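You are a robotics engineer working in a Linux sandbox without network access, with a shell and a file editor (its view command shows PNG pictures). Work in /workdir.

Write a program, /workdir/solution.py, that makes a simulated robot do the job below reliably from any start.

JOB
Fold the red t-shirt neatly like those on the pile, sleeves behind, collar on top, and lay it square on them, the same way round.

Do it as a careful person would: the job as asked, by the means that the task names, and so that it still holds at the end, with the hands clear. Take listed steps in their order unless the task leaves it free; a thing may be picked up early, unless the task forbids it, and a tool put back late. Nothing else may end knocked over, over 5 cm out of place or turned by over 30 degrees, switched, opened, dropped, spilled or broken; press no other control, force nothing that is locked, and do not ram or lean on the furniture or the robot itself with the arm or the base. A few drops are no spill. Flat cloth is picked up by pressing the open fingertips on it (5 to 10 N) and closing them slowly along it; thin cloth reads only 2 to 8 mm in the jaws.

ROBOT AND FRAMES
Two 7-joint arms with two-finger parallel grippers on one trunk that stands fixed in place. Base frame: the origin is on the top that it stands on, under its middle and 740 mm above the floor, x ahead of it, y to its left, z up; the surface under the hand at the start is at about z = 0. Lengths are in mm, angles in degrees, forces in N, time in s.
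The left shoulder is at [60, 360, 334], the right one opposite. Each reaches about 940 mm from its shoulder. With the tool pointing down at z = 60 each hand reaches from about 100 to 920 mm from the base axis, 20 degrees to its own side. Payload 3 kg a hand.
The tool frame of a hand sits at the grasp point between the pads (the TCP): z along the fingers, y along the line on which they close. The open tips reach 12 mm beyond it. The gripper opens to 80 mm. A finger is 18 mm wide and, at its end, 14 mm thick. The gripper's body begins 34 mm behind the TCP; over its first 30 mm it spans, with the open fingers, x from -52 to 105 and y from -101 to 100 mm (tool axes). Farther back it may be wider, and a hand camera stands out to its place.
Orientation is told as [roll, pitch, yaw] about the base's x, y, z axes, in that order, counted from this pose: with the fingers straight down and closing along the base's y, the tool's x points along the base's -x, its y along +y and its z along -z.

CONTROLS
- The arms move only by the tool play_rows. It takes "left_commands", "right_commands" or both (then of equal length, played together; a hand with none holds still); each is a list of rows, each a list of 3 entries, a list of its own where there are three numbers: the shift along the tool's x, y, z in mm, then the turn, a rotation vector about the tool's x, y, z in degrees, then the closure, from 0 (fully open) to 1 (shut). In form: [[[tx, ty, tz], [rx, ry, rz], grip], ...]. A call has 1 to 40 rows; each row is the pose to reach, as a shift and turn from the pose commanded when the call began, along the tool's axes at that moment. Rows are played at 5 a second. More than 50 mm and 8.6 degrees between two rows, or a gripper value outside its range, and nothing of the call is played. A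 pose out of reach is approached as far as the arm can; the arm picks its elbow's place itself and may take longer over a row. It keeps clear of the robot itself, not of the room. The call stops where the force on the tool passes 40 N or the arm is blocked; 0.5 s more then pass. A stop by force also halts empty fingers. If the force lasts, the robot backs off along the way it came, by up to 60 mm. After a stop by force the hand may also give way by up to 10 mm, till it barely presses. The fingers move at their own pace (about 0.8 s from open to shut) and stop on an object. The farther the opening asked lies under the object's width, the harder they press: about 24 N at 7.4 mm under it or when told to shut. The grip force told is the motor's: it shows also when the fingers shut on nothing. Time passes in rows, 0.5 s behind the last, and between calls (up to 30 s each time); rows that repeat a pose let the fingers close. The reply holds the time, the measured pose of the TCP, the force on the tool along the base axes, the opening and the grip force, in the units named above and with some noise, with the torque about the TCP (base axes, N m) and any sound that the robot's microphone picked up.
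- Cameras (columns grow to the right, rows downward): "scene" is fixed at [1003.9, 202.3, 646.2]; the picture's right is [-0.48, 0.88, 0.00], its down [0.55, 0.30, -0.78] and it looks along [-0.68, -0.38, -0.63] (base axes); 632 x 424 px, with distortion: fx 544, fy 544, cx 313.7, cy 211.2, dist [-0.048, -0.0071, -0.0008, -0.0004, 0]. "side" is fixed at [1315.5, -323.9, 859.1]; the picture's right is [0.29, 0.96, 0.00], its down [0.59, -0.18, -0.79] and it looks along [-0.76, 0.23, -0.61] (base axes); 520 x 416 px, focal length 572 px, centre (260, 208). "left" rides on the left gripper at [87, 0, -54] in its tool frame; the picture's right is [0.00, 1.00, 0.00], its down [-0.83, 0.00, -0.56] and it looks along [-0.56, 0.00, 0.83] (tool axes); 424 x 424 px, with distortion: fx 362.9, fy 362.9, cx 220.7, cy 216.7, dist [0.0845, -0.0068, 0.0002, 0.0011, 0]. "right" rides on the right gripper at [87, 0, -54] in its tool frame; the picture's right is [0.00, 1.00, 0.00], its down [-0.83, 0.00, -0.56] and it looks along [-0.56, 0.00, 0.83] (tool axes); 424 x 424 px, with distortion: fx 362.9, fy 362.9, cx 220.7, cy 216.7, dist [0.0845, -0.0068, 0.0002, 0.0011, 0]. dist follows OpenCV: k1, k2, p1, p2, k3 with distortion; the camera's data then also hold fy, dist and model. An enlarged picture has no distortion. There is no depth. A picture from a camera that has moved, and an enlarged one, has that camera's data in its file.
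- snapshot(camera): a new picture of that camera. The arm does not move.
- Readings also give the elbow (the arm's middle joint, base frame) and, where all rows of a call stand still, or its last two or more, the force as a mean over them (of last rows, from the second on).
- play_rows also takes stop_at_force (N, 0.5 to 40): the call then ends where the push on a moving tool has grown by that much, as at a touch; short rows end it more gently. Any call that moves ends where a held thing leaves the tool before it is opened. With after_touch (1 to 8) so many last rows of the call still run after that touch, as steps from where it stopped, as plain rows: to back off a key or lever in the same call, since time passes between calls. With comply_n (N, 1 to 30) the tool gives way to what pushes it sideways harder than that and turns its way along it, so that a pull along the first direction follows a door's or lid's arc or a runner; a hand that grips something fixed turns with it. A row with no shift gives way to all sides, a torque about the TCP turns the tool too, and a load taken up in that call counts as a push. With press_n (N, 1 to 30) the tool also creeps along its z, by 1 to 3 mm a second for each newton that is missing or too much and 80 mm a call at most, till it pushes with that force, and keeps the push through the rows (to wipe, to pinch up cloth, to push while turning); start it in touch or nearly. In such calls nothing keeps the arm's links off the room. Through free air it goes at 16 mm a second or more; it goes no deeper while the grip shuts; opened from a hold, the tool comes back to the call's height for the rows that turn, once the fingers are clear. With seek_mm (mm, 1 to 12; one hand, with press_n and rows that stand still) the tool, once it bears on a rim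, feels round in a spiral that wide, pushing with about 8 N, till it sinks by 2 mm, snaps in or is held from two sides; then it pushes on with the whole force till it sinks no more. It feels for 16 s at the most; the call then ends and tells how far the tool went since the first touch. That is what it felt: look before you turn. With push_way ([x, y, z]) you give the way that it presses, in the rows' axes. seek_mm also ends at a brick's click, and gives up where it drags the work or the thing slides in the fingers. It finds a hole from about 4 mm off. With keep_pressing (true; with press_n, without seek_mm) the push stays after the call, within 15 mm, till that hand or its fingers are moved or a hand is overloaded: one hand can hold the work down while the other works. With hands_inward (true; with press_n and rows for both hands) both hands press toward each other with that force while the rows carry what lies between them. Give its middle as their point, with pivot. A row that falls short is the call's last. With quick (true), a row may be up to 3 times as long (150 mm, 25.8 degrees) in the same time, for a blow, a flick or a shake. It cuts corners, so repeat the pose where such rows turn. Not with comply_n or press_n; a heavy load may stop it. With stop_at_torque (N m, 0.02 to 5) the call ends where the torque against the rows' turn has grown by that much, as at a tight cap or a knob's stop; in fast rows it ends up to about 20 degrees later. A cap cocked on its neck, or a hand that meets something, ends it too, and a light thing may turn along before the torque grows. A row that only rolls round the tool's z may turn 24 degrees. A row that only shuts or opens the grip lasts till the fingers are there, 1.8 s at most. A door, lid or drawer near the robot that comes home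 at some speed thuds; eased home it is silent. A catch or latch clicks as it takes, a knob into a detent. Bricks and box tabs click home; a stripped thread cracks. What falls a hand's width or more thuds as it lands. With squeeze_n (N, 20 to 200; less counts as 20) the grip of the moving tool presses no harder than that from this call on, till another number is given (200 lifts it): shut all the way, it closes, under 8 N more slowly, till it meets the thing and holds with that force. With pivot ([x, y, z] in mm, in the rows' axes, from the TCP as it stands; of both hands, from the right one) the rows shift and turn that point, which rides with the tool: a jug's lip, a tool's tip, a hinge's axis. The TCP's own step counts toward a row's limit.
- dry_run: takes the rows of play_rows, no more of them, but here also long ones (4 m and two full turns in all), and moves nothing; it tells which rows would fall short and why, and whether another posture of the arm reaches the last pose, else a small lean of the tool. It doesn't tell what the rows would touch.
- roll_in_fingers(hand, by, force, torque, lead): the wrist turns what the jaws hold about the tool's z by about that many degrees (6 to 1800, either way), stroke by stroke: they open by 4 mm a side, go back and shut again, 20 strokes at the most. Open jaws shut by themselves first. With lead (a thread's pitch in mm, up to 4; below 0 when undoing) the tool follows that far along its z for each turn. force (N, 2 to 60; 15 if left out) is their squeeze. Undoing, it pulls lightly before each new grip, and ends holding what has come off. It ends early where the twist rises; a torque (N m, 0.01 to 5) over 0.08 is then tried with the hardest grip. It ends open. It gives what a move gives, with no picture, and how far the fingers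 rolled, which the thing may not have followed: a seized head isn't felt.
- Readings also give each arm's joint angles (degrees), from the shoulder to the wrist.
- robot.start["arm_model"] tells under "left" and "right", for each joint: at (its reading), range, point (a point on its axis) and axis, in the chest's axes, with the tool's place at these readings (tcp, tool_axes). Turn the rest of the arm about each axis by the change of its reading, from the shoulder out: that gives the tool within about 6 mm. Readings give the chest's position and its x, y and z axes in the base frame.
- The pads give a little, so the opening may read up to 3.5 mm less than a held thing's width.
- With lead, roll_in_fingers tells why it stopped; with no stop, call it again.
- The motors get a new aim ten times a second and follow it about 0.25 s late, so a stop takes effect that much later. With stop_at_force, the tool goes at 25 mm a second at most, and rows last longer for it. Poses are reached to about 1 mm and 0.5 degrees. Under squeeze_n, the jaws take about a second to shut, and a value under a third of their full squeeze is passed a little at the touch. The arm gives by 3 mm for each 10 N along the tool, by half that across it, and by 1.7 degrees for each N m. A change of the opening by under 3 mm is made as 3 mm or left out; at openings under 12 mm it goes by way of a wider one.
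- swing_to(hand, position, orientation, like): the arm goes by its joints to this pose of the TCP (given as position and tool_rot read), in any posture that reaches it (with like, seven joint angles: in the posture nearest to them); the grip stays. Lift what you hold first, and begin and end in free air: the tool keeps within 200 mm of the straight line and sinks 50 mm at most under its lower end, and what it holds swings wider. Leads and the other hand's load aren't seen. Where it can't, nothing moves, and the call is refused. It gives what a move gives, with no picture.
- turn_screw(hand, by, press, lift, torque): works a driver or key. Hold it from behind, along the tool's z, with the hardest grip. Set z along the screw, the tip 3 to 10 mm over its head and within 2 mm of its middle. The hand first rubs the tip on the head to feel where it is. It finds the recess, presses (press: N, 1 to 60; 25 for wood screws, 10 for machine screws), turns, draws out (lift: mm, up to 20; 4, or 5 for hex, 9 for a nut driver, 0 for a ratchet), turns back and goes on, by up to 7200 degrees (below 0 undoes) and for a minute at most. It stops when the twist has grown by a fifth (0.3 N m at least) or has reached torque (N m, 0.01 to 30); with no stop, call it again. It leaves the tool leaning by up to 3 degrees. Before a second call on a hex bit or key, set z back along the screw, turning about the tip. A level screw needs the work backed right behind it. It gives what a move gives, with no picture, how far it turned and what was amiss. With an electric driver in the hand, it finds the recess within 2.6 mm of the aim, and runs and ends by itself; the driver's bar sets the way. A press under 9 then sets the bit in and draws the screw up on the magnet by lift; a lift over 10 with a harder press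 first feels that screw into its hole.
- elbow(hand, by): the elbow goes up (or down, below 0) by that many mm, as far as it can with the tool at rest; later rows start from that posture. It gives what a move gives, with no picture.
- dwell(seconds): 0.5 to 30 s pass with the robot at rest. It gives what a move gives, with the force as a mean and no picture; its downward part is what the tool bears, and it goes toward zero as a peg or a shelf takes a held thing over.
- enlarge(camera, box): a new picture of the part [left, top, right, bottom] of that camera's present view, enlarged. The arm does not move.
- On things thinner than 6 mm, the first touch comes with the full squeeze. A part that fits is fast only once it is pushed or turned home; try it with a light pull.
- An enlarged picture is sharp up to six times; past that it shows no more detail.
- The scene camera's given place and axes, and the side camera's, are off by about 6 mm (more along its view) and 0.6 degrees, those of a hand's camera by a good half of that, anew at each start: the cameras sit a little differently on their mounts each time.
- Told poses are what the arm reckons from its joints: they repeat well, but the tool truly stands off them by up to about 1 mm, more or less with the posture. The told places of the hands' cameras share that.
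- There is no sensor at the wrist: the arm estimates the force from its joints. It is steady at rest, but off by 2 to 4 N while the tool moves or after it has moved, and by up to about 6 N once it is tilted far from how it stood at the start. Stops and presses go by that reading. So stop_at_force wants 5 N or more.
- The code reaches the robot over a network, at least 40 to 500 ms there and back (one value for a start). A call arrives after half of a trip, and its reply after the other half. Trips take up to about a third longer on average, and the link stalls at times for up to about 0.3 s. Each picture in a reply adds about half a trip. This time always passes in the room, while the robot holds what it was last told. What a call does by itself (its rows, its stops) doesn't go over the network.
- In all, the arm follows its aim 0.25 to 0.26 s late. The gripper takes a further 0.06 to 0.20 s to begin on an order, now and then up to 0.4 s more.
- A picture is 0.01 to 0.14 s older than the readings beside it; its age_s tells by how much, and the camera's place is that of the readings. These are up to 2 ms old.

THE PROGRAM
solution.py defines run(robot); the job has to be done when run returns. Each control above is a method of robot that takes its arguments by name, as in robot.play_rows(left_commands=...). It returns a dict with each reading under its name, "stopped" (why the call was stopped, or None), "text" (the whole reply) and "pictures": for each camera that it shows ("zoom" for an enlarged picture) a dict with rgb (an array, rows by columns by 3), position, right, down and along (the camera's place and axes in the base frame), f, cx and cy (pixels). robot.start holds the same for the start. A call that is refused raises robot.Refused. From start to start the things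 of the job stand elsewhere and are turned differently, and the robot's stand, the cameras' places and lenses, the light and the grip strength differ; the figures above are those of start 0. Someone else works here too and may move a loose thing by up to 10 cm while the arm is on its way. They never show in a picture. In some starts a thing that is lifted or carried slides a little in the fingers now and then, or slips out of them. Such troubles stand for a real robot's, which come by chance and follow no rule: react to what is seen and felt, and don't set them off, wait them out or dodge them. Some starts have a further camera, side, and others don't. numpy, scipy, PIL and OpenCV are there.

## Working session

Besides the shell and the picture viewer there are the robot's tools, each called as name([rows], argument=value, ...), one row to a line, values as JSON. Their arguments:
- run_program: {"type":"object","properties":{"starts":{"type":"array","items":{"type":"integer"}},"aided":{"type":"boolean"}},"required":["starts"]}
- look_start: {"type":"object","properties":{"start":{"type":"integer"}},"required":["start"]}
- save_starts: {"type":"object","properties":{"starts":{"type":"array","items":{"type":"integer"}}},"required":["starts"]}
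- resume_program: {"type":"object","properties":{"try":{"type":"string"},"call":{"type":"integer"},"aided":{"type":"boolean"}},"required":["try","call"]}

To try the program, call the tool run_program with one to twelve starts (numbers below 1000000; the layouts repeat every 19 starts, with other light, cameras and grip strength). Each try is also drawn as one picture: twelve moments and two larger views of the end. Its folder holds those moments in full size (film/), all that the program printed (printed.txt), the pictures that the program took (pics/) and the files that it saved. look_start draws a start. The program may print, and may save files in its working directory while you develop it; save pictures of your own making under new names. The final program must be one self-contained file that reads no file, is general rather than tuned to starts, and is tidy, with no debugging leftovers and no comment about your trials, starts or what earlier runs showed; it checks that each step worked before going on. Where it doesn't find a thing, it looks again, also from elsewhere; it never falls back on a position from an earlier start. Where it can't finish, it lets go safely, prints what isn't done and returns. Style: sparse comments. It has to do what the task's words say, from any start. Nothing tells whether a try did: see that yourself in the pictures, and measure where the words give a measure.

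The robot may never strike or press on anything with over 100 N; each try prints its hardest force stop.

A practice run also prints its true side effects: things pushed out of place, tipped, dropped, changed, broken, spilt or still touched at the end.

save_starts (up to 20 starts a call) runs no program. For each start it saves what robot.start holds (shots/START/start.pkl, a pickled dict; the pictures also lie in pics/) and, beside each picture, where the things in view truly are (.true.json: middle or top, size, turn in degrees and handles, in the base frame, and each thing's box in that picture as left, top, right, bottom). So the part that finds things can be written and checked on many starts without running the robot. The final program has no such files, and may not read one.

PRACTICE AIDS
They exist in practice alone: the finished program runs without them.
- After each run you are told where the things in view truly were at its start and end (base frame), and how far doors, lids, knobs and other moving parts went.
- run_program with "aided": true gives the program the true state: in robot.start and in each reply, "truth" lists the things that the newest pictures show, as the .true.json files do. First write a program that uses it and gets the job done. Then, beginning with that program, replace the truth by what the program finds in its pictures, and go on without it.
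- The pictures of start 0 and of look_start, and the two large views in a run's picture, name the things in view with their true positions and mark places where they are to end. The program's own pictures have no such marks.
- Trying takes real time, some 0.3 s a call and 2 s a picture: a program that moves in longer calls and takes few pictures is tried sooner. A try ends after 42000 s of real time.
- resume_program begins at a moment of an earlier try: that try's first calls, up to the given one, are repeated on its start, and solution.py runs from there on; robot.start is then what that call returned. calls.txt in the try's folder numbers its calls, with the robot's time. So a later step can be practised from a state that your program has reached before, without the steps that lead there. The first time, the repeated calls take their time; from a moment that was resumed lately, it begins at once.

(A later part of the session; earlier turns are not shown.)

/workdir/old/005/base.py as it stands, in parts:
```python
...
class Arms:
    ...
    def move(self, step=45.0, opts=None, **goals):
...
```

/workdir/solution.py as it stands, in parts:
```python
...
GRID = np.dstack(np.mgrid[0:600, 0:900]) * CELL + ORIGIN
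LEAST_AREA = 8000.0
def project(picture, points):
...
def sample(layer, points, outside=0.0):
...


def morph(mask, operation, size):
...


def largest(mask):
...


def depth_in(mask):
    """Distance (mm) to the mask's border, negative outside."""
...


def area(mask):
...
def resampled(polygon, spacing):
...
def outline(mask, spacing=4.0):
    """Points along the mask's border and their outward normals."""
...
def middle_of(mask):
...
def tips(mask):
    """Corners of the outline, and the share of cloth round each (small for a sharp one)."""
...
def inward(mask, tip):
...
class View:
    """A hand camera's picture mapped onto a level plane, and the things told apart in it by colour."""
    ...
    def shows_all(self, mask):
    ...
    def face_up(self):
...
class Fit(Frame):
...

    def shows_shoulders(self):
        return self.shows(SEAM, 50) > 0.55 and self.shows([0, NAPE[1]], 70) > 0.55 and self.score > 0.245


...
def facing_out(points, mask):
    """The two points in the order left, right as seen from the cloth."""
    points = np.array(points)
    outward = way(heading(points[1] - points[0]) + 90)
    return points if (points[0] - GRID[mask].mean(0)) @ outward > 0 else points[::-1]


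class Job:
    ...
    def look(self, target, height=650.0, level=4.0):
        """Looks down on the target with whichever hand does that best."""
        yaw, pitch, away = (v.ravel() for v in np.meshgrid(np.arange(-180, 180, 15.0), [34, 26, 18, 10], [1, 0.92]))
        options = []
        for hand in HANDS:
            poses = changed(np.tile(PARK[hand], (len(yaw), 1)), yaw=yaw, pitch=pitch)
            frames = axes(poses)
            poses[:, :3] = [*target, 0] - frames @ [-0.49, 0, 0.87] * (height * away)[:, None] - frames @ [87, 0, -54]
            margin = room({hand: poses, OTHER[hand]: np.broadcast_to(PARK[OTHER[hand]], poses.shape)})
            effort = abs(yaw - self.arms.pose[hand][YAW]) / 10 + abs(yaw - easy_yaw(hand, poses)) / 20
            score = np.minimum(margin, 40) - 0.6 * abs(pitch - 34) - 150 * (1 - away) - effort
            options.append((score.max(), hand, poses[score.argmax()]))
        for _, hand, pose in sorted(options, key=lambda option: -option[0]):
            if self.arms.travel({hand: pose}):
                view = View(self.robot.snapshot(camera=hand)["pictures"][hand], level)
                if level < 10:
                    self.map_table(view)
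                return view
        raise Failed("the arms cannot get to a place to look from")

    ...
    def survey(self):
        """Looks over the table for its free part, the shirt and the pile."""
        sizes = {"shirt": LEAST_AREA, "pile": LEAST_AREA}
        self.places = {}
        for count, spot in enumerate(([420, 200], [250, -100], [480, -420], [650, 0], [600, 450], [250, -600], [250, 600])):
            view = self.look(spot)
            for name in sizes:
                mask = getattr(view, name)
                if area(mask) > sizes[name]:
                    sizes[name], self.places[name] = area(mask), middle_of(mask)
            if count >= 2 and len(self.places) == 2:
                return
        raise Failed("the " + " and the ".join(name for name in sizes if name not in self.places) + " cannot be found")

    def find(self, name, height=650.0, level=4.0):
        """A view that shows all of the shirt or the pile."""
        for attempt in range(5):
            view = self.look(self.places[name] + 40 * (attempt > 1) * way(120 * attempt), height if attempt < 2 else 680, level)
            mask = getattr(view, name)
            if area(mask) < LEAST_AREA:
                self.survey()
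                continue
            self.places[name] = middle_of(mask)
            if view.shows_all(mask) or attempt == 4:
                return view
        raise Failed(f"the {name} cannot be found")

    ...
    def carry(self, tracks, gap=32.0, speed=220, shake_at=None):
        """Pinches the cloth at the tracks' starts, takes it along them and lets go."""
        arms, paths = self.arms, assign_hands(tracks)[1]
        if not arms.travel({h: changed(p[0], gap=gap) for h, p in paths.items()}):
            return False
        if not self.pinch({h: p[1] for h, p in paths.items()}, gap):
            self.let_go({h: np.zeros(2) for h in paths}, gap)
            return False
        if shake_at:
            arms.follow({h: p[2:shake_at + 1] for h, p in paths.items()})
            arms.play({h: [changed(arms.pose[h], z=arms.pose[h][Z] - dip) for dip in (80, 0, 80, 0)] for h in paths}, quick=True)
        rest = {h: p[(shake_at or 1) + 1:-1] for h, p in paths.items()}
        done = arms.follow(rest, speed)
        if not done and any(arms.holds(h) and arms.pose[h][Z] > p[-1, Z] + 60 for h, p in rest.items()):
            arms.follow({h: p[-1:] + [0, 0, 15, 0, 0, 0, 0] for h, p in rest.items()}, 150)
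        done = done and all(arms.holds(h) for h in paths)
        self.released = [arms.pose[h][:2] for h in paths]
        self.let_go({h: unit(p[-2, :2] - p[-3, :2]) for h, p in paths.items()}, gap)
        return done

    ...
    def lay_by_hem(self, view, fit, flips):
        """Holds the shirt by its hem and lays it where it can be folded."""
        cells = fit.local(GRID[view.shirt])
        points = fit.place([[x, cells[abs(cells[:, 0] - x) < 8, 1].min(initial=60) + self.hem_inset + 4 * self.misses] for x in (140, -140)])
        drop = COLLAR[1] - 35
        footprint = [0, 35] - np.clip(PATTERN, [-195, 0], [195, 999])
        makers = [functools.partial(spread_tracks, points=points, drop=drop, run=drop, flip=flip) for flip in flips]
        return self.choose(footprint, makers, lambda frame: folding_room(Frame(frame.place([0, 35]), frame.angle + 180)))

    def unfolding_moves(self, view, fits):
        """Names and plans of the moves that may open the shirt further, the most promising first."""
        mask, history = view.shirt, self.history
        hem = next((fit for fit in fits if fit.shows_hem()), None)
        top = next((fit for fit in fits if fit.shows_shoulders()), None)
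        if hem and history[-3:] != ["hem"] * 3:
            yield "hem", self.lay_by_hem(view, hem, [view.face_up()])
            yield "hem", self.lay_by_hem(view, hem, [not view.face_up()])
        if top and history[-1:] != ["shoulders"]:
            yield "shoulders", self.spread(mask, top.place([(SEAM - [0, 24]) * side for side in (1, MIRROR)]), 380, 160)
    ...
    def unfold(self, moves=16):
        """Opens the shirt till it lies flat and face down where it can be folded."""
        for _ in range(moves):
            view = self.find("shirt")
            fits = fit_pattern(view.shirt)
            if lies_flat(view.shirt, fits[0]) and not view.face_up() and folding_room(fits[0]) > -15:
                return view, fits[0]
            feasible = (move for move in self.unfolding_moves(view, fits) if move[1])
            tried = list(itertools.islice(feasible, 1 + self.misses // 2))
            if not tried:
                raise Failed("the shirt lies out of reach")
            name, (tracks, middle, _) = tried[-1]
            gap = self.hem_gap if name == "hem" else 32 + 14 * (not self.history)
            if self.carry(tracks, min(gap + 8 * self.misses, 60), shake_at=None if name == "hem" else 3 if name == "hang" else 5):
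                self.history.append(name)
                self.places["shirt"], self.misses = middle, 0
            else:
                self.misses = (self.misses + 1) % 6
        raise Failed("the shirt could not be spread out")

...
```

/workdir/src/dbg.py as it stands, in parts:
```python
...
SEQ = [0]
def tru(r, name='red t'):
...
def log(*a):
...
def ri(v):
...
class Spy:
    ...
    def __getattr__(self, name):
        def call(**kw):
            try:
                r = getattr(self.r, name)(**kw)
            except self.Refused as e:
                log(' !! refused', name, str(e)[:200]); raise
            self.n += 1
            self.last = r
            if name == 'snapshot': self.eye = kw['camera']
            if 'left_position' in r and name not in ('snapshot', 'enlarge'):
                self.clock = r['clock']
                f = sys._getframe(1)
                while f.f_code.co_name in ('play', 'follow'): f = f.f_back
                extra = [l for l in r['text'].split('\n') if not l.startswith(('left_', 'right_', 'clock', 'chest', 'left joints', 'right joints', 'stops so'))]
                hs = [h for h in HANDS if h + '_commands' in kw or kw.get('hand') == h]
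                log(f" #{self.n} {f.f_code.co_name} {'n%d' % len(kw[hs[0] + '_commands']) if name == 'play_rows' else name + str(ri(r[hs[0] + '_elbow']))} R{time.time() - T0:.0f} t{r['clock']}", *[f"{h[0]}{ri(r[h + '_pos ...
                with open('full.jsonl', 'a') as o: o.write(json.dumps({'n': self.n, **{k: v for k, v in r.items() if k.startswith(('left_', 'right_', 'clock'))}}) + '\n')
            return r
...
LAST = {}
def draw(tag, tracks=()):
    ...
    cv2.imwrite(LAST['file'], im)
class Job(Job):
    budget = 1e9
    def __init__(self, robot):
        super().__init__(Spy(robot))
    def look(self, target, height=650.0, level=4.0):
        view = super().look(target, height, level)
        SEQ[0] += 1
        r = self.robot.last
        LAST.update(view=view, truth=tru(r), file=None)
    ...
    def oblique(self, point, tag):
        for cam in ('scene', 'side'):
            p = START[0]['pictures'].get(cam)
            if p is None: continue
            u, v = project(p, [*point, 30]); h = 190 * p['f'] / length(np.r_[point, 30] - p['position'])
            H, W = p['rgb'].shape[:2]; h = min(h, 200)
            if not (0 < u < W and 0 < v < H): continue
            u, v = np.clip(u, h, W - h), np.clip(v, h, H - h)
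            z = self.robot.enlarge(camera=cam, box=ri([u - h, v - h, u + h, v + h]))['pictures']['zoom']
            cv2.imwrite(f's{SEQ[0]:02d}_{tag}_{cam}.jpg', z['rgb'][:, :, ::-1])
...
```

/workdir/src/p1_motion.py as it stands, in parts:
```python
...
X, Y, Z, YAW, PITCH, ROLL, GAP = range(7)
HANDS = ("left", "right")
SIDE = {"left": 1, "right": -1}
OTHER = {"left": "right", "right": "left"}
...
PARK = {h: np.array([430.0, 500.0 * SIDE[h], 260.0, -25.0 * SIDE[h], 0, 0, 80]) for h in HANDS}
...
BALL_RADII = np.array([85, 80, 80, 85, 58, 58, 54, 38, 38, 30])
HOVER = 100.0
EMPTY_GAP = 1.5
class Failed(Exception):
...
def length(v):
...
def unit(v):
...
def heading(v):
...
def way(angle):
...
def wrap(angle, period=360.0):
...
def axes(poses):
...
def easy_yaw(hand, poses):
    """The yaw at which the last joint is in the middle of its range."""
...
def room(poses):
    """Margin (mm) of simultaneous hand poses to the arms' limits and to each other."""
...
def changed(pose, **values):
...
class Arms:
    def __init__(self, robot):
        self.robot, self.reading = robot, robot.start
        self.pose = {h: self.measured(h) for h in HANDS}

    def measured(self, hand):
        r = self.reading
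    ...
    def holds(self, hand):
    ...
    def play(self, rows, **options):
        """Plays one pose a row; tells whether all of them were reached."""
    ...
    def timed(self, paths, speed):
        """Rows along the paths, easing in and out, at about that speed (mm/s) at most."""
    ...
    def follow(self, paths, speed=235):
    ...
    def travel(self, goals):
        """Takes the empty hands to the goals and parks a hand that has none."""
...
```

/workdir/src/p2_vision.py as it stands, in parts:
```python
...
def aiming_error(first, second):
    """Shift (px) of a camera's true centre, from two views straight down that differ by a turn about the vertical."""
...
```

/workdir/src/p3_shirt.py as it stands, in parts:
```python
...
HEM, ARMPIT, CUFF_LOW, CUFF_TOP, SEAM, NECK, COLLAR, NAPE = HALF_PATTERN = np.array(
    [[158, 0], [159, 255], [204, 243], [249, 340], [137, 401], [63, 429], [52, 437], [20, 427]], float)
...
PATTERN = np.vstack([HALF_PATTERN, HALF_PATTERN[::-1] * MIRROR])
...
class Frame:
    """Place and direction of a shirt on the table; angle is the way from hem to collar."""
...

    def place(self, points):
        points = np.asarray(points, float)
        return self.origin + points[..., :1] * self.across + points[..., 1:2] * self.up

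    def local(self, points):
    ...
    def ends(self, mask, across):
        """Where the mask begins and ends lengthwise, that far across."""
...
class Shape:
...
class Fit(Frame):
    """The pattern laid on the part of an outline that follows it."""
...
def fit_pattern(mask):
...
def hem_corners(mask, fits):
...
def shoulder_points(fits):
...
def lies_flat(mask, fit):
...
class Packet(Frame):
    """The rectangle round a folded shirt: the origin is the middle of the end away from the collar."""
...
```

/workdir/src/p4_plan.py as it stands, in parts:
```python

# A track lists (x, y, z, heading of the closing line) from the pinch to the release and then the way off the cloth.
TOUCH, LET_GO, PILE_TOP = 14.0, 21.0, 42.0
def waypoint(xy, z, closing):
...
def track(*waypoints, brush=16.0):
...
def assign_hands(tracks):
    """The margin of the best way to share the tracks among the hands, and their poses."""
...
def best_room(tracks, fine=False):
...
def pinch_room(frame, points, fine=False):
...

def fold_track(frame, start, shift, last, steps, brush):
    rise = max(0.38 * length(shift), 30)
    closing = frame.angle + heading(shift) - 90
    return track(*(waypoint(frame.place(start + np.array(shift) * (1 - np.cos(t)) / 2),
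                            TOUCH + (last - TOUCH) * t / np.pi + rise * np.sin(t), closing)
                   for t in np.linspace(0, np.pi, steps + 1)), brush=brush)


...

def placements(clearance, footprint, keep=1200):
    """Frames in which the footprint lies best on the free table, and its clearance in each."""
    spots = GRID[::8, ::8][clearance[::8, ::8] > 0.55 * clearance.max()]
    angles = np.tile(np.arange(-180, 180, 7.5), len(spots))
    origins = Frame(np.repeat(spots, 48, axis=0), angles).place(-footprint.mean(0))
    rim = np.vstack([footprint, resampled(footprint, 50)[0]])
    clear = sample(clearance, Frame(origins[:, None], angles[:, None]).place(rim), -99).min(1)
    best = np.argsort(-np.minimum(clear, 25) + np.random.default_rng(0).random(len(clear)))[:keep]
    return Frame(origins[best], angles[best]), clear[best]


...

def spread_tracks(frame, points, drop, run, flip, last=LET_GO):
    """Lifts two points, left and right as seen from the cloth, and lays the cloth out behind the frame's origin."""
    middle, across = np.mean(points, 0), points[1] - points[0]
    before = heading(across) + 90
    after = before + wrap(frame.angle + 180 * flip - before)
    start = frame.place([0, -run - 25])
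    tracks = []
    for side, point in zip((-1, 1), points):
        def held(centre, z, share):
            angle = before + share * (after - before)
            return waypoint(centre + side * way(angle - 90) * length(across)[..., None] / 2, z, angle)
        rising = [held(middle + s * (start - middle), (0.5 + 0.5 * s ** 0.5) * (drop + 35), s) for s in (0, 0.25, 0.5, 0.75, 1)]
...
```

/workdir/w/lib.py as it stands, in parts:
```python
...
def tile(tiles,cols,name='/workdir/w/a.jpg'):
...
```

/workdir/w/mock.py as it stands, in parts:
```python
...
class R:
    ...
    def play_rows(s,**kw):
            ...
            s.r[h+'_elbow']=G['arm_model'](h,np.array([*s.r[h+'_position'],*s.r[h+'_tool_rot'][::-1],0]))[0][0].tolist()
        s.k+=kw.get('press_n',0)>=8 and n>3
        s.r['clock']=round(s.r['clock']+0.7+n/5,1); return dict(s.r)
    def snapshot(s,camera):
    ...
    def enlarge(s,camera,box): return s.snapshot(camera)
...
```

```bash
cd /workdir; python3 - <<'E'
s=open('src/p4_plan.py').read()
s=s.replace("# A track lists (x, y, z, heading of the closing line) from the pinch to the release and then the way off the cloth.","# A track lists (x, y, z, heading of the closing line) from the pinch, where that heading points into the cloth,\n# to the release, and last the point where the open fingers leave the cloth.")
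a=s.index('def fold_track'); b=s.index('def placements')
s=s[:a]+'''def fold_track(frame, start, end, gap, last, brush=40.0, steps=8):
    """Turns the cloth over in an arc, so that the point under the inner finger goes from start to end."""
    shift = np.subtract(end, start)
    rise = max(0.36 * length(shift), 28)
    closing = frame.angle + 90 * np.round(heading(shift) / 90) - 90
    arc = [waypoint(frame.place(start + shift * (1 - np.cos(t)) / 2), TOUCH + (last - TOUCH) * t / np.pi + rise * np.sin(t), closing)
           for t in np.linspace(0, np.pi, steps + 1)[1:]]
    return track(waypoint(frame.place(start) - gap / 2 * way(closing), TOUCH, closing), *arc, brush=brush)


def halving_room(frame, fine=False):
    return best_room([fold_track(frame, (x, 395), (x, 10), 30, 32, steps=1) for x in (-70, 70)], fine)


def folding_room(frame, fine=False):
    sides = [best_room([fold_track(frame, (side * 130, 25), (side * 36, 25), 28, LET_GO, steps=1),
                        fold_track(frame, (side * 175, 337), (side * 20, 337), 28, LET_GO, steps=1)], fine) for side in (1, -1)]
    return np.min([*sides, np.maximum(halving_room(frame), 15)], axis=0)


'''+s[b:]
a=s.index('def spread_tracks')
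s=s[:a]+'''def spread_tracks(frame, points, drop, run, flip, stretch=0.0, last=LET_GO):
    """Lifts two points, left and right as seen from the cloth, and lays the cloth out behind the frame's origin."""
    middle, across = np.mean(points, 0), points[1] - points[0]
    before = heading(across) - 90
    after = before + wrap(frame.angle + 180 * (not flip) - before)
    start = frame.place([0, -run - 25])
    tracks = []
    for side, point in zip((-1, 1), points):
        def held(centre, z, share):
            angle = before + share * (after - before)
            return waypoint(centre + side * way(angle + 90) * (length(across) + stretch) / 2, z, angle)
        rising = [held(middle + s * (start - middle), (0.5 + 0.5 * s ** 0.5) * (drop + 35), s) for s in (0, 0.25, 0.5, 0.75, 1)]
        sinking = [held(frame.place([0, -back * run]), max(height * drop, last), 1) for back, height in ((0.6, 0.56), (0.18, 0.14), (0, 0))]
        tracks.append(track(waypoint(point, TOUCH, before), *rising, *sinking))
    return tracks


def slide_track(clearance, packet, middle, angle):
    """The way of the packet's middle to its new place that keeps it best on the free table."""
    share = np.linspace(0, 1, 13)
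    roomy = GRID.reshape(-1, 2)[clearance.argmax()] - (packet.middle + middle) / 2
    rim = np.vstack([packet.corners, resampled(packet.corners, 50)[0]])
    rim = Frame(packet.middle, packet.angle).local(rim)
    options = []
    for bulge, turning in itertools.product((0, 0.4, 0.8), ((0, 1), (0, 0.6), (0, 0.3), (0.25, 0.6), (0.4, 1))):
        places = packet.middle + np.outer(share, middle - packet.middle) + np.outer(np.sin(np.pi * share), bulge * roomy)
        angles = packet.angle + np.interp(share, turning, (0, wrap(angle - packet.angle)))
        clear = sample(clearance, Frame(places[:, None], angles[:, None]).place(rim), -99).min(1)
        options.append((np.minimum(clear, 15).sum() - 20 * bulge + 10 * np.ptp(turning), waypoint(places, TOUCH, angles)))
    return max(options, key=lambda option: option[0])[1]


def drag_track(packet, pile, bite, gap, lift=105.0, landing=10.0):
    """Draws the packet by its folded edge from behind the pile up onto it."""
    end = (pile.size[1] - packet.size[1]) / 2 + 3 + landing
    return track(waypoint(packet.place([0, bite - gap / 2]), TOUCH + 3, packet.angle),
                 waypoint(packet.place([0, bite + 5]), 75, packet.angle), waypoint(packet.place([0, bite - 15]), lift, packet.angle),
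                 waypoint(pile.place([0, pile.size[1] - 50]), lift, packet.angle + wrap(pile.angle - packet.angle)),
                 waypoint(pile.place([0, end + 70]), PILE_TOP + 42, packet.angle + wrap(pile.angle - packet.angle)),
                 waypoint(pile.place([0, end]), PILE_TOP + 33, packet.angle + wrap(pile.angle - packet.angle)))
'''
open('src/p4_plan.py','w').write(s)
E
cat > src/p5_job.py <<'E'


def facing_out(points, mask):
    """The two points in the order left, right as seen from the cloth."""
    points = np.array(points)
    outward = way(heading(points[1] - points[0]) + 90)
    return points if (points[0] - GRID[mask].mean(0)) @ outward > 0 else points[::-1]


class Eyes:
    """Finds things with the hand cameras and keeps a map of the free table."""

    def __init__(self, robot, arms):
        self.robot, self.arms = robot, arms
        self.free, self.known = np.zeros((2,) + GRID.shape[:2], bool)
        self.clearance, self.places = None, {}
        self.errors = {h: np.zeros(2) for h in HANDS}

    def snap(self, hand, level=4.0):
        picture = dict(self.robot.snapshot(camera=hand)["pictures"][hand])
        picture["cx"], picture["cy"] = self.errors[hand] + [picture["cx"], picture["cy"]]
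        return View(picture, level)

    def calibrate(self):
        views = []
        for yaw in (-130, 10):
            goals = {h: changed(PARK[h], yaw=yaw * SIDE[h], pitch=34) for h in HANDS}
            for h, pose in goals.items():
                pose[:3] = [430, 260 * SIDE[h], 620] - axes(pose) @ CAMERA
            if not self.arms.travel(goals):
                return
            views.append({h: self.snap(h) for h in HANDS})
        self.errors = {h: aiming_error(views[0][h], views[1][h]) for h in HANDS}

    def look(self, target, height=650.0, level=4.0):
        """Looks down on the target with whichever hand does that best."""
        yaw, pitch, away = (v.ravel() for v in np.meshgrid(np.arange(-180, 180, 15.0), [34, 26, 18, 10], [1, 0.92]))
        options = []
        for hand in HANDS:
            poses = changed(np.tile(PARK[hand], (len(yaw), 1)), yaw=yaw, pitch=pitch)
            frames = axes(poses)
            poses[:, :3] = [*target, 0] - frames @ [-0.49, 0, 0.87] * (height * away)[:, None] - frames @ CAMERA
            margin = room({hand: poses, OTHER[hand]: np.broadcast_to(PARK[OTHER[hand]], poses.shape)})
            effort = abs(yaw - self.arms.pose[hand][YAW]) / 10 + abs(yaw - easy_yaw(hand, poses)) / 20
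            score = np.minimum(margin, 40) - 0.6 * abs(pitch - 34) - 150 * (1 - away) - effort
            options.append((score.max(), hand, poses[score.argmax()]))
        for _, hand, pose in sorted(options, key=lambda option: -option[0]):
            if self.arms.travel({hand: pose}):
                view = self.snap(hand, level)
                if level < 20:
                    self.map_table(view)
                return view
        raise Failed("the arms cannot get to a place to look from")

    def map_table(self, view):
        sure, covered = morph(view.seen, cv2.MORPH_ERODE, 20), morph(view.shirt, cv2.MORPH_DILATE, 30)
        self.free = np.where(sure & ~covered, view.wood, self.free | sure & ~self.known)
        self.known |= sure
        self.clearance = depth_in(largest(morph(~morph(~self.free, cv2.MORPH_OPEN, 10), cv2.MORPH_OPEN, 60)))

    def survey(self):
        """Looks over the table for its free part, the shirt and the pile."""
        sizes = {"shirt": LEAST_AREA, "pile": LEAST_AREA}
        self.places = {}
        for count, spot in enumerate(([420, 200], [250, -100], [480, -420], [650, 0], [600, 450], [250, -600], [250, 600])):
            view = self.look(spot)
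            for name in sizes:
                mask = getattr(view, name)
                if area(mask) > sizes[name]:
                    sizes[name], self.places[name] = area(mask), middle_of(mask)
            if count >= 2 and len(self.places) == 2:
                return
        raise Failed("the " + " and the ".join(name for name in sizes if name not in self.places) + " cannot be found")

    def find(self, name, height=650.0, level=4.0):
        """A view that shows all of the shirt or the pile."""
        for attempt in range(5):
            view = self.look(self.places[name] + 40 * (attempt > 1) * way(120 * attempt), height if attempt < 2 else 680, level)
            mask = getattr(view, name)
            if area(mask) < LEAST_AREA:
                self.survey()
                continue
            self.places[name] = middle_of(mask)
            if view.shows_all(mask) or attempt == 4:
                return view
        raise Failed(f"the {name} cannot be found")


class Hands(Arms):
    """Handles cloth."""

    def press(self, hands, force):
        for rows in (5, 3, 3, 5, 5):
            self.play({h: [self.pose[h]] * rows for h in hands}, press_n=force)
            hands = [h for h in hands if self.reading[h + "_ft_force"][Z] < force / 2 and f"({h} hand)" not in (self.reading["stopped"] or "")]
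            if not hands:
                break

    def pinch(self, poses, inwards, gap):
        """Closes on the cloth so that the inner finger stays where it is."""
        if not self.play({h: [changed(p, z=p[Z] + up, gap=gap) for up in (62, 42, 28, 19, 13, 9)] for h, p in poses.items()}):
            return False
        self.press(list(poses), 7)
        rows = {h: [changed(self.pose[h] + np.r_[share * inwards[h] * gap / 2, up, np.zeros(4)], gap=(1 - share) * gap)
                    for share, up in ((0.25, 0), (0.5, 0), (0.75, 0), (1, 0), (1.2, 2), (1.3, 6))] for h in poses}
        if not self.play(rows):
            self.play({h: np.array(r[1:]) + [0, 0, 1, 0, 0, 0, 0] for h, r in rows.items()})
        return all(self.holds(h) for h in poses)

    def let_go(self, onward, gap):
        """Opens so that the finger behind stays where it is, brushes onward and lifts the hands off."""
        rows = {}
        for h, step in onward.items():
            first = unit(step) * gap / 2
            stages = [(share * first, 0, share) for share in (0.4, 0.7, 1)] + [(first + share * (step - first), 1, 1) for share in (0.4, 0.8)]
            rows[h] = [changed(self.pose[h] + np.r_[shift, up, np.zeros(4)], gap=share * gap)
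                       for shift, up, share in stages + [(step, up, 1) for up in (8, 25, 50, 70, 76)]]
        self.play(rows)

    def tauten(self, paths):
        """Draws the hands apart to the paths' span, or narrows the paths if the cloth is taut before."""
        outward = {h: np.r_[unit((p[1] - paths[OTHER[h]][1])[:2]), np.zeros(5)] for h, p in paths.items()}

        def missing():
            return sum((p[1] - self.pose[h]) @ outward[h] for h, p in paths.items()) / 2

        if missing() > 4:
            self.follow({h: [changed(self.pose[h], z=70)] for h in paths})
            if not self.play({h: [self.pose[h] + missing() * outward[h]] for h in paths}, stop_at_force=5):
                return {h: p - (missing() + 2) * outward[h] for h, p in paths.items()}
        return paths

    def carry(self, tracks, gap, speed, shake_at=0):
        """Pinches the cloth at the tracks' starts, takes it along them and lets go."""
        paths = assign_hands(tracks)[1]
        if not self.travel({h: changed(p[0], z=p[0, Z] + HOVER - TOUCH, gap=gap) for h, p in paths.items()}):
            return False
        if not self.pinch({h: p[0] for h, p in paths.items()}, {h: way(t[0, 3]) for h, t in zip(paths, tracks)}, gap):
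            self.let_go({h: np.zeros(2) for h in paths}, gap)
            return False
        if len(paths) == 2:
            paths = self.tauten(paths)
        if shake_at and self.follow({h: p[1:shake_at + 1] for h, p in paths.items()}):
            self.play({h: [changed(self.pose[h], z=self.pose[h][Z] - dip) for dip in (80, 0, 80, 0)] for h in paths}, quick=True)
        done = self.follow({h: p[shake_at + 1:-1] for h, p in paths.items()}, speed)
        if not done and any(self.holds(h) and self.pose[h][Z] > p[-1, Z] + 60 for h, p in paths.items()):
            self.follow({h: [changed(p[-2], z=p[-2, Z] + 15)] for h, p in paths.items()}, 150)
        done = done and all(self.holds(h) for h in paths)
        self.released = [self.pose[h][:2] for h in paths]
        self.let_go({h: p[-1, :2] - p[-2, :2] for h, p in paths.items()}, gap)
        return done

    def slide(self, path):
        """Presses the open fingertips on folded cloth and slides it over the table."""
        choices = [assign_hands([path + [0, 0, 0, turn]]) for turn in (0, 90)]
        (hand, poses), = choices[int(choices[0][0] < min(20, choices[1][0]))][1].items()
        poses = changed(poses, gap=80)
        if not (self.travel({hand: changed(poses[0], z=HOVER)}) and self.follow({hand: [changed(poses[0], z=34)]}, 90)):
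            return False
        self.press([hand], 9)
        return self.play(self.timed({hand: changed(poses[1:], z=self.pose[hand][Z])}, 110), press_n=9)
E
cat > src/p6_job.py <<'E'


class Job:
    brush, hem_half, top_half, crease, bite, lift = 40.0, 83.0, 89.0, 205.0, 24.0, 105.0

    def __init__(self, robot):
        self.hands = Hands(robot)
        self.eyes = Eyes(robot, self.hands)
        self.history, self.misses = [], 0

    def choose(self, footprint, makers, afterwards):
        """The best of the makers' tracks that lays the footprint on the free table and its middle, or None."""
        def rate(make, frames, clear, later, fine):
            tracks = make(frames)
            reach = best_room(tracks, fine)
            rooms = np.minimum([reach, later, clear], 25)
            if not fine:
                rooms[:2] = np.maximum(rooms[:2], 15 + 0.25 * rooms[:2])
            effort = abs(tracks[0][:, -1, 3] - tracks[0][:, 0, 3]) / 30
            return rooms.min(0) + 0.3 * rooms.mean(0) - effort - 1000 * (fine & ((reach < -6) | (rooms.min(0) < -15)))

        frames, clear = placements(self.eyes.clearance, footprint)
        later = afterwards(frames)
        options = []
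        for make in makers:
            few = np.argsort(-rate(make, frames, clear, later, False))[:60]
            scores = rate(make, frames[few], clear[few], afterwards(frames[few], fine=True), True)
            frame = frames[few[scores.argmax()]]
            options.append((scores.max(), make(frame), frame.place(footprint.mean(0))))
        score, *plan = max(options, key=lambda option: option[0])
        return plan if score > -500 else None

    def hang(self, mask, tip, drop):
        inside = inward(mask, tip)
        point = tip + (20 + 5 * self.misses + 8 * (not self.history)) * inside
        for run in (drop, drop - 70, drop - 140):
            footprint = np.array([[0, 20], [100, -160], [90, 90 - run], [0, -run], [-90, 90 - run], [-100, -160]], float)
            both_ends = functools.partial(pinch_room, points=np.array([[0, 0], [0, -run]]))
            for turns in ((0,), (45, -45, 90)):
                makers = [functools.partial(hang_tracks, point=point, closing=heading(inside) + wrap(turn + 50 * self.misses, 180), drop=drop, run=run)
                          for turn in turns]
                plan = sample(self.eyes.clearance, point, -99) > 5 and self.choose(footprint, makers, both_ends)
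                if plan:
                    return plan

    def spread(self, mask, points, drop, foot):
        points = facing_out(points, mask)
        half = length(points[1] - points[0]) / 2 + 10
        if sample(self.eyes.clearance, points, -99).min() < 5:
            return None
        for run in drop + 40 * (foot > 150) - np.array([0, 60, 120]):
            footprint = np.array([[half, 15], [foot, -run], [-foot, -run], [-half, 15]])
            makers = [functools.partial(spread_tracks, points=points, drop=drop, run=run, flip=flip) for flip in (0, 1)]
            edges = 0.9 * footprint[[[0, 1], [2, 3]] if foot < 150 else [[1, 2]], :]
            plan = self.choose(footprint, makers, lambda frame, fine=False: np.min([pinch_room(frame, edge, fine) for edge in edges], axis=0))
            if plan:
                return plan

    def spread_tips(self, mask, pair, drop, foot):
        return self.spread(mask, [tip + (22 + 5 * self.misses) * inward(mask, tip) for tip in pair], drop, foot)

    def spread_shoulders(self, mask, points):
        left, right = points = facing_out(points, mask)
        return self.spread(mask, points + (20 + 4 * self.misses) * way(heading(right - left) - 90), 385, 160)

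    def lay_by_hem(self, mask, corners, flip):
        """Holds the shirt by its hem and lays it where it can be folded."""
        left, right = facing_out(corners, mask)
        hem, half = Frame((left + right) / 2, heading(right - left) - 90), length(right - left) / 2 - 17
        points = hem.place([[x, hem.ends(mask, x)[0] + 16 + 4 * self.misses] for x in (half, -half)])
        if sample(self.eyes.clearance, points, -99).min() < 5:
            return None
        drop = COLLAR[1] - 35
        for run in (drop + 50, drop + 20, drop - 10):
            footprint = np.clip(PATTERN, [-195, 0], [195, 999])
            footprint = [0, 30] - footprint - np.outer(footprint[:, 1] > CUFF_TOP[1], [0, max(0, run - drop - 20)])
            make = functools.partial(spread_tracks, points=points, drop=drop, run=run, flip=flip, stretch=np.clip(2 * (HEM[0] - 20 - half), 0, 45))
            plan = self.choose(footprint, [make], lambda frame, fine=False: folding_room(Frame(frame.place([0, 30]), frame.angle + 180), fine))
            if plan:
                return plan

    def unfolding_moves(self, view, fits):
        """Names and plans of the moves that may open the shirt further, the most promising first."""
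        mask, history, released = view.shirt, self.history, self.hands.released
        hem, shoulders = hem_corners(mask, fits), shoulder_points(fits)
        stuck = history[-2:] == ["hem"] * 2 and not lies_flat(mask, fits[0]) or history[-4:] == ["hem"] * 4
        if hem is not None and not (stuck and shoulders is not None):
            yield "hem", self.lay_by_hem(mask, hem, view.face_up())
            yield "hem", self.lay_by_hem(mask, hem, not view.face_up())
        if shoulders is not None and history and history[-2:] != ["shoulders"] * 2:
            yield "shoulders", self.spread_shoulders(mask, shoulders)
        corners, fullness = tips(mask)
        held = [corners[length(corners - point).argmin()] for point in released if history]
        if len(held) == 2 and history[-2:] != ["corners"] * 2:
            away = abs((corners - released[0]) @ way(heading(released[1] - released[0]) + 90))
            border, pairs = outline(mask)[0], []
            for i, j in itertools.combinations(range(len(corners)), 2):
                span, depth = length(corners[i] - corners[j]), max(away[i], away[j])
                if 230 < span < 540 and depth > 0.75 * away.max():
                    beside = (border - corners[i]) @ way(heading(corners[j] - corners[i]) + 90)
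                    slack = min(beside.max(), -beside.min()) + max(0, 300 - span)
                    pairs.append((400 * (fullness[i] + fullness[j]) + 0.4 * slack - 0.3 * depth, i, j))
            for _, i, j in sorted(pairs)[:3]:
                yield "corners", self.spread_tips(mask, corners[[i, j]], 400, 160)
        if len(held) == 1 and history != ["hang"]:
            far = corners[length(corners - held[0]).argmax()]
            if length(far - held[0]) > 400:
                yield "ends", self.spread_tips(mask, [held[0], far], 340, 110)
        start = held[-1] if held else middle_of(view.motif if area(view.motif) > 300 else mask)
        for i in np.argsort(150 * fullness - length(corners - start)):
            yield "hang", self.hang(mask, corners[i], 510 if history else 450)

    def unfold(self, moves=18):
        """Opens the shirt till it lies flat and face down where it can be folded."""
        self.history, self.misses = [], 0
        for _ in range(moves):
            view = self.eyes.find("shirt")
            fits = fit_pattern(view.shirt)
            if lies_flat(view.shirt, fits[0]) and not view.face_up() and folding_room(fits[0][None], True) > -15:
                return view, fits[0]
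            feasible = (move for move in self.unfolding_moves(view, fits) if move[1])
            tried = list(itertools.islice(feasible, 1 + self.misses // 2))
            if not tried:
                raise Failed("the shirt lies out of reach")
            name, (tracks, middle) = tried[-1]
            gap = min((30 if self.history else 46) + 8 * self.misses, 60)
            if self.hands.carry(tracks, gap, 220, shake_at={"hem": 0, "hang": 2}.get(name, 4)):
                self.history.append(name)
                self.eyes.places["shirt"], self.misses = middle, 0
            else:
                self.misses = (self.misses + 1) % 6
        raise Failed("the shirt could not be spread out")

    def fold_side(self, view, fit, side):
        """Folds one side in with its sleeve."""
        for gap in (28, 36, 44):
            low = fit.ends(view.shirt, side * 135)[0] + 26
            tracks = []
            for up, inset, half, loop in ((low, 1, self.hem_half, 0), (CUFF_TOP[1] - 3, 7, self.top_half, 14)):
                grip = abs(fit.sides(view.shirt, up)[(side + 1) // 2]) - gap - inset
                tracks.append(fold_track(fit, (side * grip, up), (side * (2 * half + loop - grip), up), gap, 24, self.brush))
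            done = self.hands.carry(tracks, gap, 120)
            view = self.eyes.find("shirt", 600, 8)
            fit = Fit(Shape(view.shirt), fit.origin, fit.angle)
            if done:
                break
        return view, fit

    def measure(self, angle, height=480.0, level=12.0):
        view = self.eyes.find("shirt", height, level)
        return view, Packet(view.shirt, angle)

    def slide(self, packet, middle, angle):
        if self.hands.slide(slide_track(self.eyes.clearance, packet, middle, angle)):
            self.eyes.places["shirt"] = middle
            return angle
        return packet.angle

    def make_room(self, view, strip):
        """Slides the strip to where both hands can fold it."""
        if halving_room(strip) > 12:
            return view, strip
        frames, clear = placements(self.eyes.clearance, strip.local(strip.corners))
        middles = frames.place(strip.local(strip.middle))
        effort = length(middles - strip.middle) / 60 + abs(wrap(frames.angle - strip.angle)) / 20
        best = (np.min([halving_room(frames), clear + 10, np.full(len(clear), 28)], axis=0) - effort).argmax()
        return self.measure(self.slide(strip, middles[best], frames.angle[best]), 600, 8)

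    def half_tracks(self, view, strip, gap, over=True):
        mask, top = view.shirt, strip.size[1]
        crease = top - COLLAR[1] + self.crease
        high, low = strip.sides(mask, top - 50), strip.sides(mask, 40)
        tracks = []
        if over:
            for x in high.mean() + np.array([-1, 1]) * max(68, np.ptp(high) / 2 - 17):
                grip = strip.ends(mask, x)[1] - gap - 3
                tracks.append(fold_track(strip, (x, grip), (x + low.mean() - high.mean(), 2 * crease - grip - 2), gap, 33, self.brush))
        else:
            for x in low.mean() + np.array([-1, 1]) * max(66, np.ptp(low) / 2 - 17):
                grip = strip.ends(mask, x)[0] + gap + 2
                tracks.append(fold_track(strip, (x, grip), (x - low.mean() + high.mean(), 2 * crease - grip + 2), gap, 33, self.brush))
        return tracks

    def line_up(self, packet):
        """Slides the packet behind the pile's collar end, turned like the pile."""
        for _ in range(3):
            pile = Packet(self.eyes.find("pile", 480, 34).pile)
            middle = pile.place([0, pile.size[1] + 50 + packet.size[1] / 2])
            off = abs(pile.local(packet.middle) - pile.local(middle))
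            if off[0] < 12 and off[1] < 25 and abs(wrap(packet.angle - pile.angle)) < 5:
                break
            packet = self.measure(self.slide(packet, middle, pile.angle))[1]
        return packet, pile
E
python3 - <<'E'
s=open('/workdir/src/p1_motion.py').read()
s=s.replace('HOVER = 100.0','CAMERA = np.array([87.0, 0.0, -54.0])\nHOVER = 100.0')
s=s.replace('''        self.pose = {h: self.measured(h) for h in HANDS}
''','''        self.pose = {h: self.measured(h) for h in HANDS}
        self.released = []
''')
open('/workdir/src/p1_motion.py','w').write(s)
s=open('/workdir/src/p3_shirt.py').read()
s=s.replace('''    def place(self''','''    def __getitem__(self, index):
        return Frame(self.origin[index], np.asarray(self.angle)[index])

    def place(self''')
open('/workdir/src/p3_shirt.py','w').write(s)
s=open('/workdir/src/dbg.py').read()
s=s[:s.index('class Job(Job)')]+'''BUDGET = [1e9]
JOB = [None]
class Eyes(Eyes):
    def look(self, target, height=650.0, level=4.0):
        view = super().look(target, height, level)
        SEQ[0] += 1
        r = self.robot.last
        LAST.update(view=view, truth=tru(r), file=None)
        pickle.dump({'pic': view.picture, 'truth': tru(r), 'all': r.get('truth'), 'level': level, 'free': np.packbits(self.free), 'released': self.arms.released, 'history': list(JOB[0].history), 'call': self.robot.n, 'errors': self.errors, 'places': dict(self.places)}, open(f'o{SEQ[0]:02d}.pkl', 'wb'))
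        f = sys._getframe(1)
        tag = f.f_locals.get('name', 'x') if f.f_code.co_name == 'find' else f.f_code.co_name
        draw(tag)
        b = tru(r, 'blue t')
        log('== look', SEQ[0], tag, f'call{self.robot.n} t{self.robot.clock:.0f}', *([tru(r)['lies_open'], tru(r)['top_z']] if tru(r) else []), *(['blue', ri(b['centre']), b['yaw']] if b and level > 20 else []))
        return view
class Hands(Hands):
    def carry(self, tracks, *a, **k):
        f = sys._getframe(1)
        tag = f.f_locals.get('name', f.f_code.co_name)
        if f.f_code.co_name == 'unfold' and self.robot.clock > BUDGET[0]: raise SystemExit
        margin, paths = assign_hands(tracks)
        log('>> carry', tag, round(float(margin)), {h[0]: ri(p[[0, -2], :5]) for h, p in paths.items()})
        draw(tag, tracks)
        ok = super().carry(tracks, *a, **k)
        if not ok: log(' !! carry failed')
        return ok
    def slide(self, path):
        log('>> slide', ri(path[[0, -1]]))
        ok = super().slide(path)
        if not ok: log(' !! slide failed')
        return ok
class Job(Job):
    def __init__(self, robot):
        self.robot = Spy(robot)
        JOB[0], START[0] = self, robot.start
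        super().__init__(self.robot)
    def measure(self, *a, **k):
        view, p = super().measure(*a, **k)
        log('   measured', ri(p.middle), ri(p.angle), ri(p.size), round(p.fullness, 2), [ri(p.sides(view.shirt, y * p.size[1])) for y in (0.08, 0.35, 0.6, 0.85)])
        return view, p
    def oblique(self, point, tag):
        for cam in ('side', 'scene'):
            p = START[0]['pictures'].get(cam)
            if p is None: continue
            u, v = project(p, [*point, 30]); h = 190 * p['f'] / length(np.r_[point, 30] - p['position'])
            H, W = p['rgb'].shape[:2]; h = min(h, 200)
            if not (0 < u < W and 0 < v < H): continue
            u, v = np.clip(u, h, W - h), np.clip(v, h, H - h)
            z = self.robot.enlarge(camera=cam, box=ri([u - h, v - h, u + h, v + h]))['pictures']['zoom']
            cv2.imwrite(f's{SEQ[0]:02d}_{tag}_{cam}.jpg', z['rgb'][:, :, ::-1])
START = [None]
'''
open('/workdir/src/dbg.py','w').write(s)
E
git mv 2>/dev/null; mv src/p5_job.py src/p5_skills.py
cat > src/exp.py <<'E'

def run(robot):
    try:
        go(robot)
    except BaseException:
        log(' !! ' + traceback.format_exc())

def go(robot):
    s = int(os.getcwd().split('start')[-1])
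    job = Job(robot); eyes, hands = job.eyes, job.hands
    BUDGET[0] = 300
    job.brush = (45.0, 15.0, 45.0)[s % 3]
    job.bite, job.lift = ((24, 105), (32, 105), (24, 90), (18, 105))[s % 4]
    over = s not in (3, 7, 11, 5)
    eyes.calibrate()
    eyes.survey()
    view, fit = job.unfold()
    log('flat', ri(fit.origin), ri(fit.angle), ri(fit.sides(view.shirt, 337)))
    for side in (1, -1):
        view, fit = job.fold_side(view, fit, side)
        log('side', ri(fit.origin), ri(fit.angle), [ri(fit.sides(view.shirt, y)) for y in (35, 130, 250, 370)])
    job.oblique(middle_of(view.shirt), 'strip')
    view, strip = job.make_room(view, Packet(view.shirt, fit.angle))
    name = 'half'
    hands.carry(job.half_tracks(view, strip, 30, over), 30, 150) or hands.carry(job.half_tracks(view, strip, 40, over), 40, 150)
    eyes.places['shirt'] = strip.place([0, 100 if over else 320])
    view, packet = job.measure(strip.angle + 180 * over)
    job.oblique(packet.middle, 'packet')
    if not over:
        name = 'flip'
        points = packet.place([[68, 10], [-68, 10]])
        drop = packet.size[1] - 30
        plan = job.choose(np.array([[100, 50], [100, -drop - 20], [-100, -drop - 20], [-100, 50.]]), [functools.partial(spread_tracks, points=points, drop=drop - 10, run=drop, flip=1, last=32)],
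                          lambda fr, fine=False: 25 - length(fr.origin - packet.place([0, 2 * drop])) / 20)
        hands.carry(plan[0], 36, 150)
        eyes.places['shirt'] = plan[1]
        view, packet = job.measure(plan[0][0][-1, 3] + 180)
        job.oblique(packet.middle, 'flipped')
    packet, pile = job.line_up(packet)
    log('pile', ri(pile.middle), ri(pile.angle), ri(pile.size))
    name = 'drag'
    hands.carry([drag_track(packet, pile, job.bite, 34, job.lift)], 34, 110) or hands.carry([drag_track(packet, pile, 38, 44, job.lift)], 44, 110)
    eyes.places['shirt'] = pile.middle
    view, packet = job.measure(pile.angle, 480, 54)
    job.oblique(packet.middle, 'placed')
    if s % 2 == 0:
        p = np.array([*packet.middle, 140, pile.angle - 90, 0, 0, 80.])
        hands.travel({'right': p})
        hands.follow({'right': [changed(p, z=78)]}, 90)
        hands.press(['right'], 5)
        a = hands.pose['right']; d = unit(pile.middle - packet.middle) * max(12, length(pile.middle - packet.middle))
        hands.play({'right': np.linspace(a, a + [*d, 0, wrap(pile.angle - packet.angle), 0, 0, 0], 6)[1:]}, press_n=5)
        hands.follow({'right': [changed(hands.pose['right'], z=140)]})
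        job.measure(pile.angle, 480, 54)
    hands.travel({})
E
grep -h -o "stopped in row[^;]*" runs/006_start10/log.txt | head -2; grep -n "stopped" runs/006_start10/calls.txt | head -3 | cut -c1-300
sed -i "s/s.k+=kw.get('press_n',0)>=8 and n>3/s.k+=kw.get('press_n',0)==7/" w/mock.py
cat src/p*.py src/dbg.py src/exp.py > solution.py; time python3 w/mock.py 0 | cut -c1-200; python3 w/mock.py 3 x | tail -22| cut -c1-200
```

```text
stopped in row 3 (right hand): the force on the tool passed its limit at 53 N (the readings are from after the stop)
== look 1 survey call8 t12
== look 2 survey call10 t16
== look 3 survey call12 t19
== look 4 shirt call14 t22
>> carry hang 29 {'r': [[551, -113, 14, 126, 0], [522, 209, 21, 128, 0]]}
== look 5 shirt call24 t46
>> carry hang 37 {'r': [[396, -199, 14, 19, 0], [385, 214, 21, 15, 0]]}
== look 6 shirt call34 t73
>> carry hang 27 {'r': [[349, -34, 14, 89, 0], [165, -84, 21, 90, 13]]}
== look 7 shirt call44 t98
== look 8 shirt call46 t100
>> carry hang 26 {'l': [[708, 217, 14, -68, 0], [662, 117, 21, -68, 0]]}
== look 9 shirt call56 t128
>> carry hem 24 {'r': [[220, -79, 14, 59, 5], [188, -97, 21, 67, 13]], 'l': [[364, 159, 14, -121, 0], [295, 160, 21, -113, 13]]}
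== look 10 shirt call64 t150
flat [244, 0] 0 [-248, 248]
>> carry fold_side 33 {'l': [[270, -143, 14, -180, 0], [270, -37, 24, -180, 0]], 'r': [[581, -227, 14, 0, 0], [581, 21, 24, 0, 0]]}
== look 11 shirt call72 t169
side [244, 0] 0 [[-158, 90], [-160, 90], [-206, 90], [-192, 90]]
>> carry fold_side 33 {'r': [[272, 143, 14, 180, 0], [272, 38, 24, 180, 0]], 'l': [[581, 225, 14, 0, 0], [581, -19, 24, 0, 0]]}
== look 12 shirt call81 t195
side [244, 2] 0 [[-88, 90], [-89, 89], [-89, 89], [-89, 89]]
>> slide [[462, 1, 14, 0], [472, -36, 14, -38]]
== look 13 shirt call90 t210
   measured [463, 0] 0 [182, 435] 0.98 [[-90, 90], [-90, 90], [-90, 90], [-90, 90]]
>> carry half 11 {'l': [[646, 73, 14, -90, -8], [264, 73, 33, -90, -8]], 'r': [[646, -73, 14, 90, -8], [264, -73, 33, 90, -8]]}
== look 14 shirt call98 t229
   measured [356, 0] 180 [174, 221] 0.96 [[-84, 86], [-86, 86], [-86, 86], [-86, 86]]
== look 15 pile call102 t232
>> slide [[356, 0, 14, 180], [618, -182, 14, 90]]
== look 16 shirt call109 t249
== look 17 survey call111 t253
== look 18 survey call113 t256
== look 19 survey call115 t259
== look 20 shirt call117 t262
   measured [356, 0] 90 [222, 174] 0.96 [[-110, 98], [-110, 104], [-110, 102], [-110, 104]]
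== look 21 pile call119 t265
>> slide [[356, 0, 14, 90], [619, -206, 14, 90]]
== look 22 shirt call126 t280
== look 23 survey call128 t284
== look 24 survey call130 t287
== look 25 survey call132 t290
== look 26 shirt call134 t293
   measured [356, 0] 90 [222, 174] 0.96 [[-110, 98], [-110, 104], [-110, 102], [-110, 104]]
== look 27 pile call136 t296
>> slide [[356, 0, 14, 90], [619, -206, 14, 90]]
== look 28 shirt call143 t311
== look 29 survey call145 t314
== look 30 survey call147 t318
== look 31 survey call149 t321
== look 32 shirt call151 t324
   measured [356, 0] 90 [222, 174] 0.96 [[-110, 98], [-110, 104], [-110, 102], [-110, 104]]
pile [619, -448] 90 [168, 210]
>> carry drag 37 {'r': [[356, -80, 17, 0, 0], [619, -522, 75, 0, 0]]}
== look 33 shirt call159 t344
   measured [617, -450] 90 [176, 222] 0.97 [[-87, 87], [-87, 87], [-87, 87], [-87, 87]]
== look 34 shirt call168 t355
   measured [617, -450] 90 [176, 222] 0.97 [[-87, 87], [-87, 87], [-87, 87], [-87, 87]]
 #169 travel n8 R17 t357.5 l[430, 500] z260.0 w80.0 F0 r[430, -500] z260.0 w80.0 F0 
   measured [356, 0] 90 [222, 174] 0.96 [[-110, 98], [-110, 104], [-110, 102], [-110, 104]]
== look 24 pile call133 t289
>> slide [[356, 0, 14, 90], [619, -206, 14, 90]]
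== look 25 shirt call140 t304
== look 26 survey call142 t307
== look 27 survey call144 t311
== look 28 survey call146 t314
== look 29 shirt call148 t317
   measured [356, 0] 90 [222, 174] 0.96 [[-110, 98], [-110, 104], [-110, 102], [-110, 104]]
== look 30 pile call150 t320
>> slide [[356, 0, 14, 90], [619, -206, 14, 90]]
== look 31 shirt call157 t335
== look 32 survey call159 t338
== look 33 survey call161 t342
== look 34 survey call163 t344
== look 35 shirt call165 t348
   measured [356, 0] 90 [222, 174] 0.96 [[-110, 98], [-110, 104], [-110, 102], [-110, 104]]
pile [619, -448] 90 [168, 210]
>> carry drag 37 {'r': [[356, -86, 17, 0, 0], [619, -522, 75, 0, 0]]}
== look 36 shirt call173 t368
   measured [617, -450] 90 [176, 222] 0.97 [[-87, 87], [-87, 87], [-87, 87], [-87, 87]]
 #176 travel n8 R18 t370.4 l[430, 500] z260.0 w80.0 F0 r[430, -500] z260.0 w80.0 F0 
real	0m17.235s
user	0m16.854s
sys	0m0.784s
```

```bash
cd /workdir; python3 - <<'E'
s=open('src/p5_skills.py').read()
s=s.replace('''not in (self.reading["stopped"] or "")]''','''not in self.reading["text"]]''')
open('src/p5_skills.py','w').write(s)
s=open('src/p6_job.py').read()
s=s.replace("if halving_room(strip) > 12:","if halving_room(strip) > -5 + abs(wrap(strip.angle, 180)) / 2:")
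s=s.replace("abs(wrap(frames.angle - strip.angle)) / 20\n","abs(wrap(frames.angle - strip.angle)) / 20 + abs(wrap(frames.angle, 180)) / 6\n")
open('src/p6_job.py','w').write(s)
E
cat src/p*.py src/dbg.py src/exp.py > solution.py; python3 w/mock.py 3 x | grep -E '>>|!!|Error|line' | cut -c1-200
```

```text
>> carry hang 29 {'r': [[551, -113, 14, 126, 0], [522, 209, 21, 128, 0]]}
>> carry hang 37 {'r': [[396, -199, 14, 19, 0], [385, 214, 21, 15, 0]]}
>> carry hang 27 {'r': [[349, -34, 14, 89, 0], [165, -84, 21, 90, 13]]}
>> carry hang 26 {'l': [[708, 217, 14, -68, 0], [662, 117, 21, -68, 0]]}
>> carry hem 24 {'r': [[220, -79, 14, 59, 5], [188, -97, 21, 67, 13]], 'l': [[364, 159, 14, -121, 0], [295, 160, 21, -113, 13]]}
>> carry fold_side 33 {'l': [[270, -143, 14, -180, 0], [270, -37, 24, -180, 0]], 'r': [[581, -227, 14, 0, 0], [581, 21, 24, 0, 0]]}
>> carry fold_side 33 {'r': [[272, 143, 14, 180, 0], [272, 38, 24, 180, 0]], 'l': [[581, 225, 14, 0, 0], [581, -19, 24, 0, 0]]}
>> carry half 31 {'l': [[263, 73, 14, -90, -8], [620, 73, 33, -90, -8]], 'r': [[263, -71, 14, 90, -8], [619, -71, 33, 90, -8]]}
>> carry flip 21 {'r': [[255, -68, 14, 90, -8], [633, -56, 32, 90, -8]], 'l': [[255, 68, 14, -90, -8], [633, 80, 32, -90, -8]]}
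>> slide [[356, 0, 14, -180], [619, -182, 14, -270]]
>> slide [[356, 0, 14, 90], [619, -206, 14, 90]]
>> slide [[356, 0, 14, 90], [619, -206, 14, 90]]
>> carry drag 37 {'r': [[356, -86, 17, 0, 0], [619, -522, 75, 0, 0]]}
```

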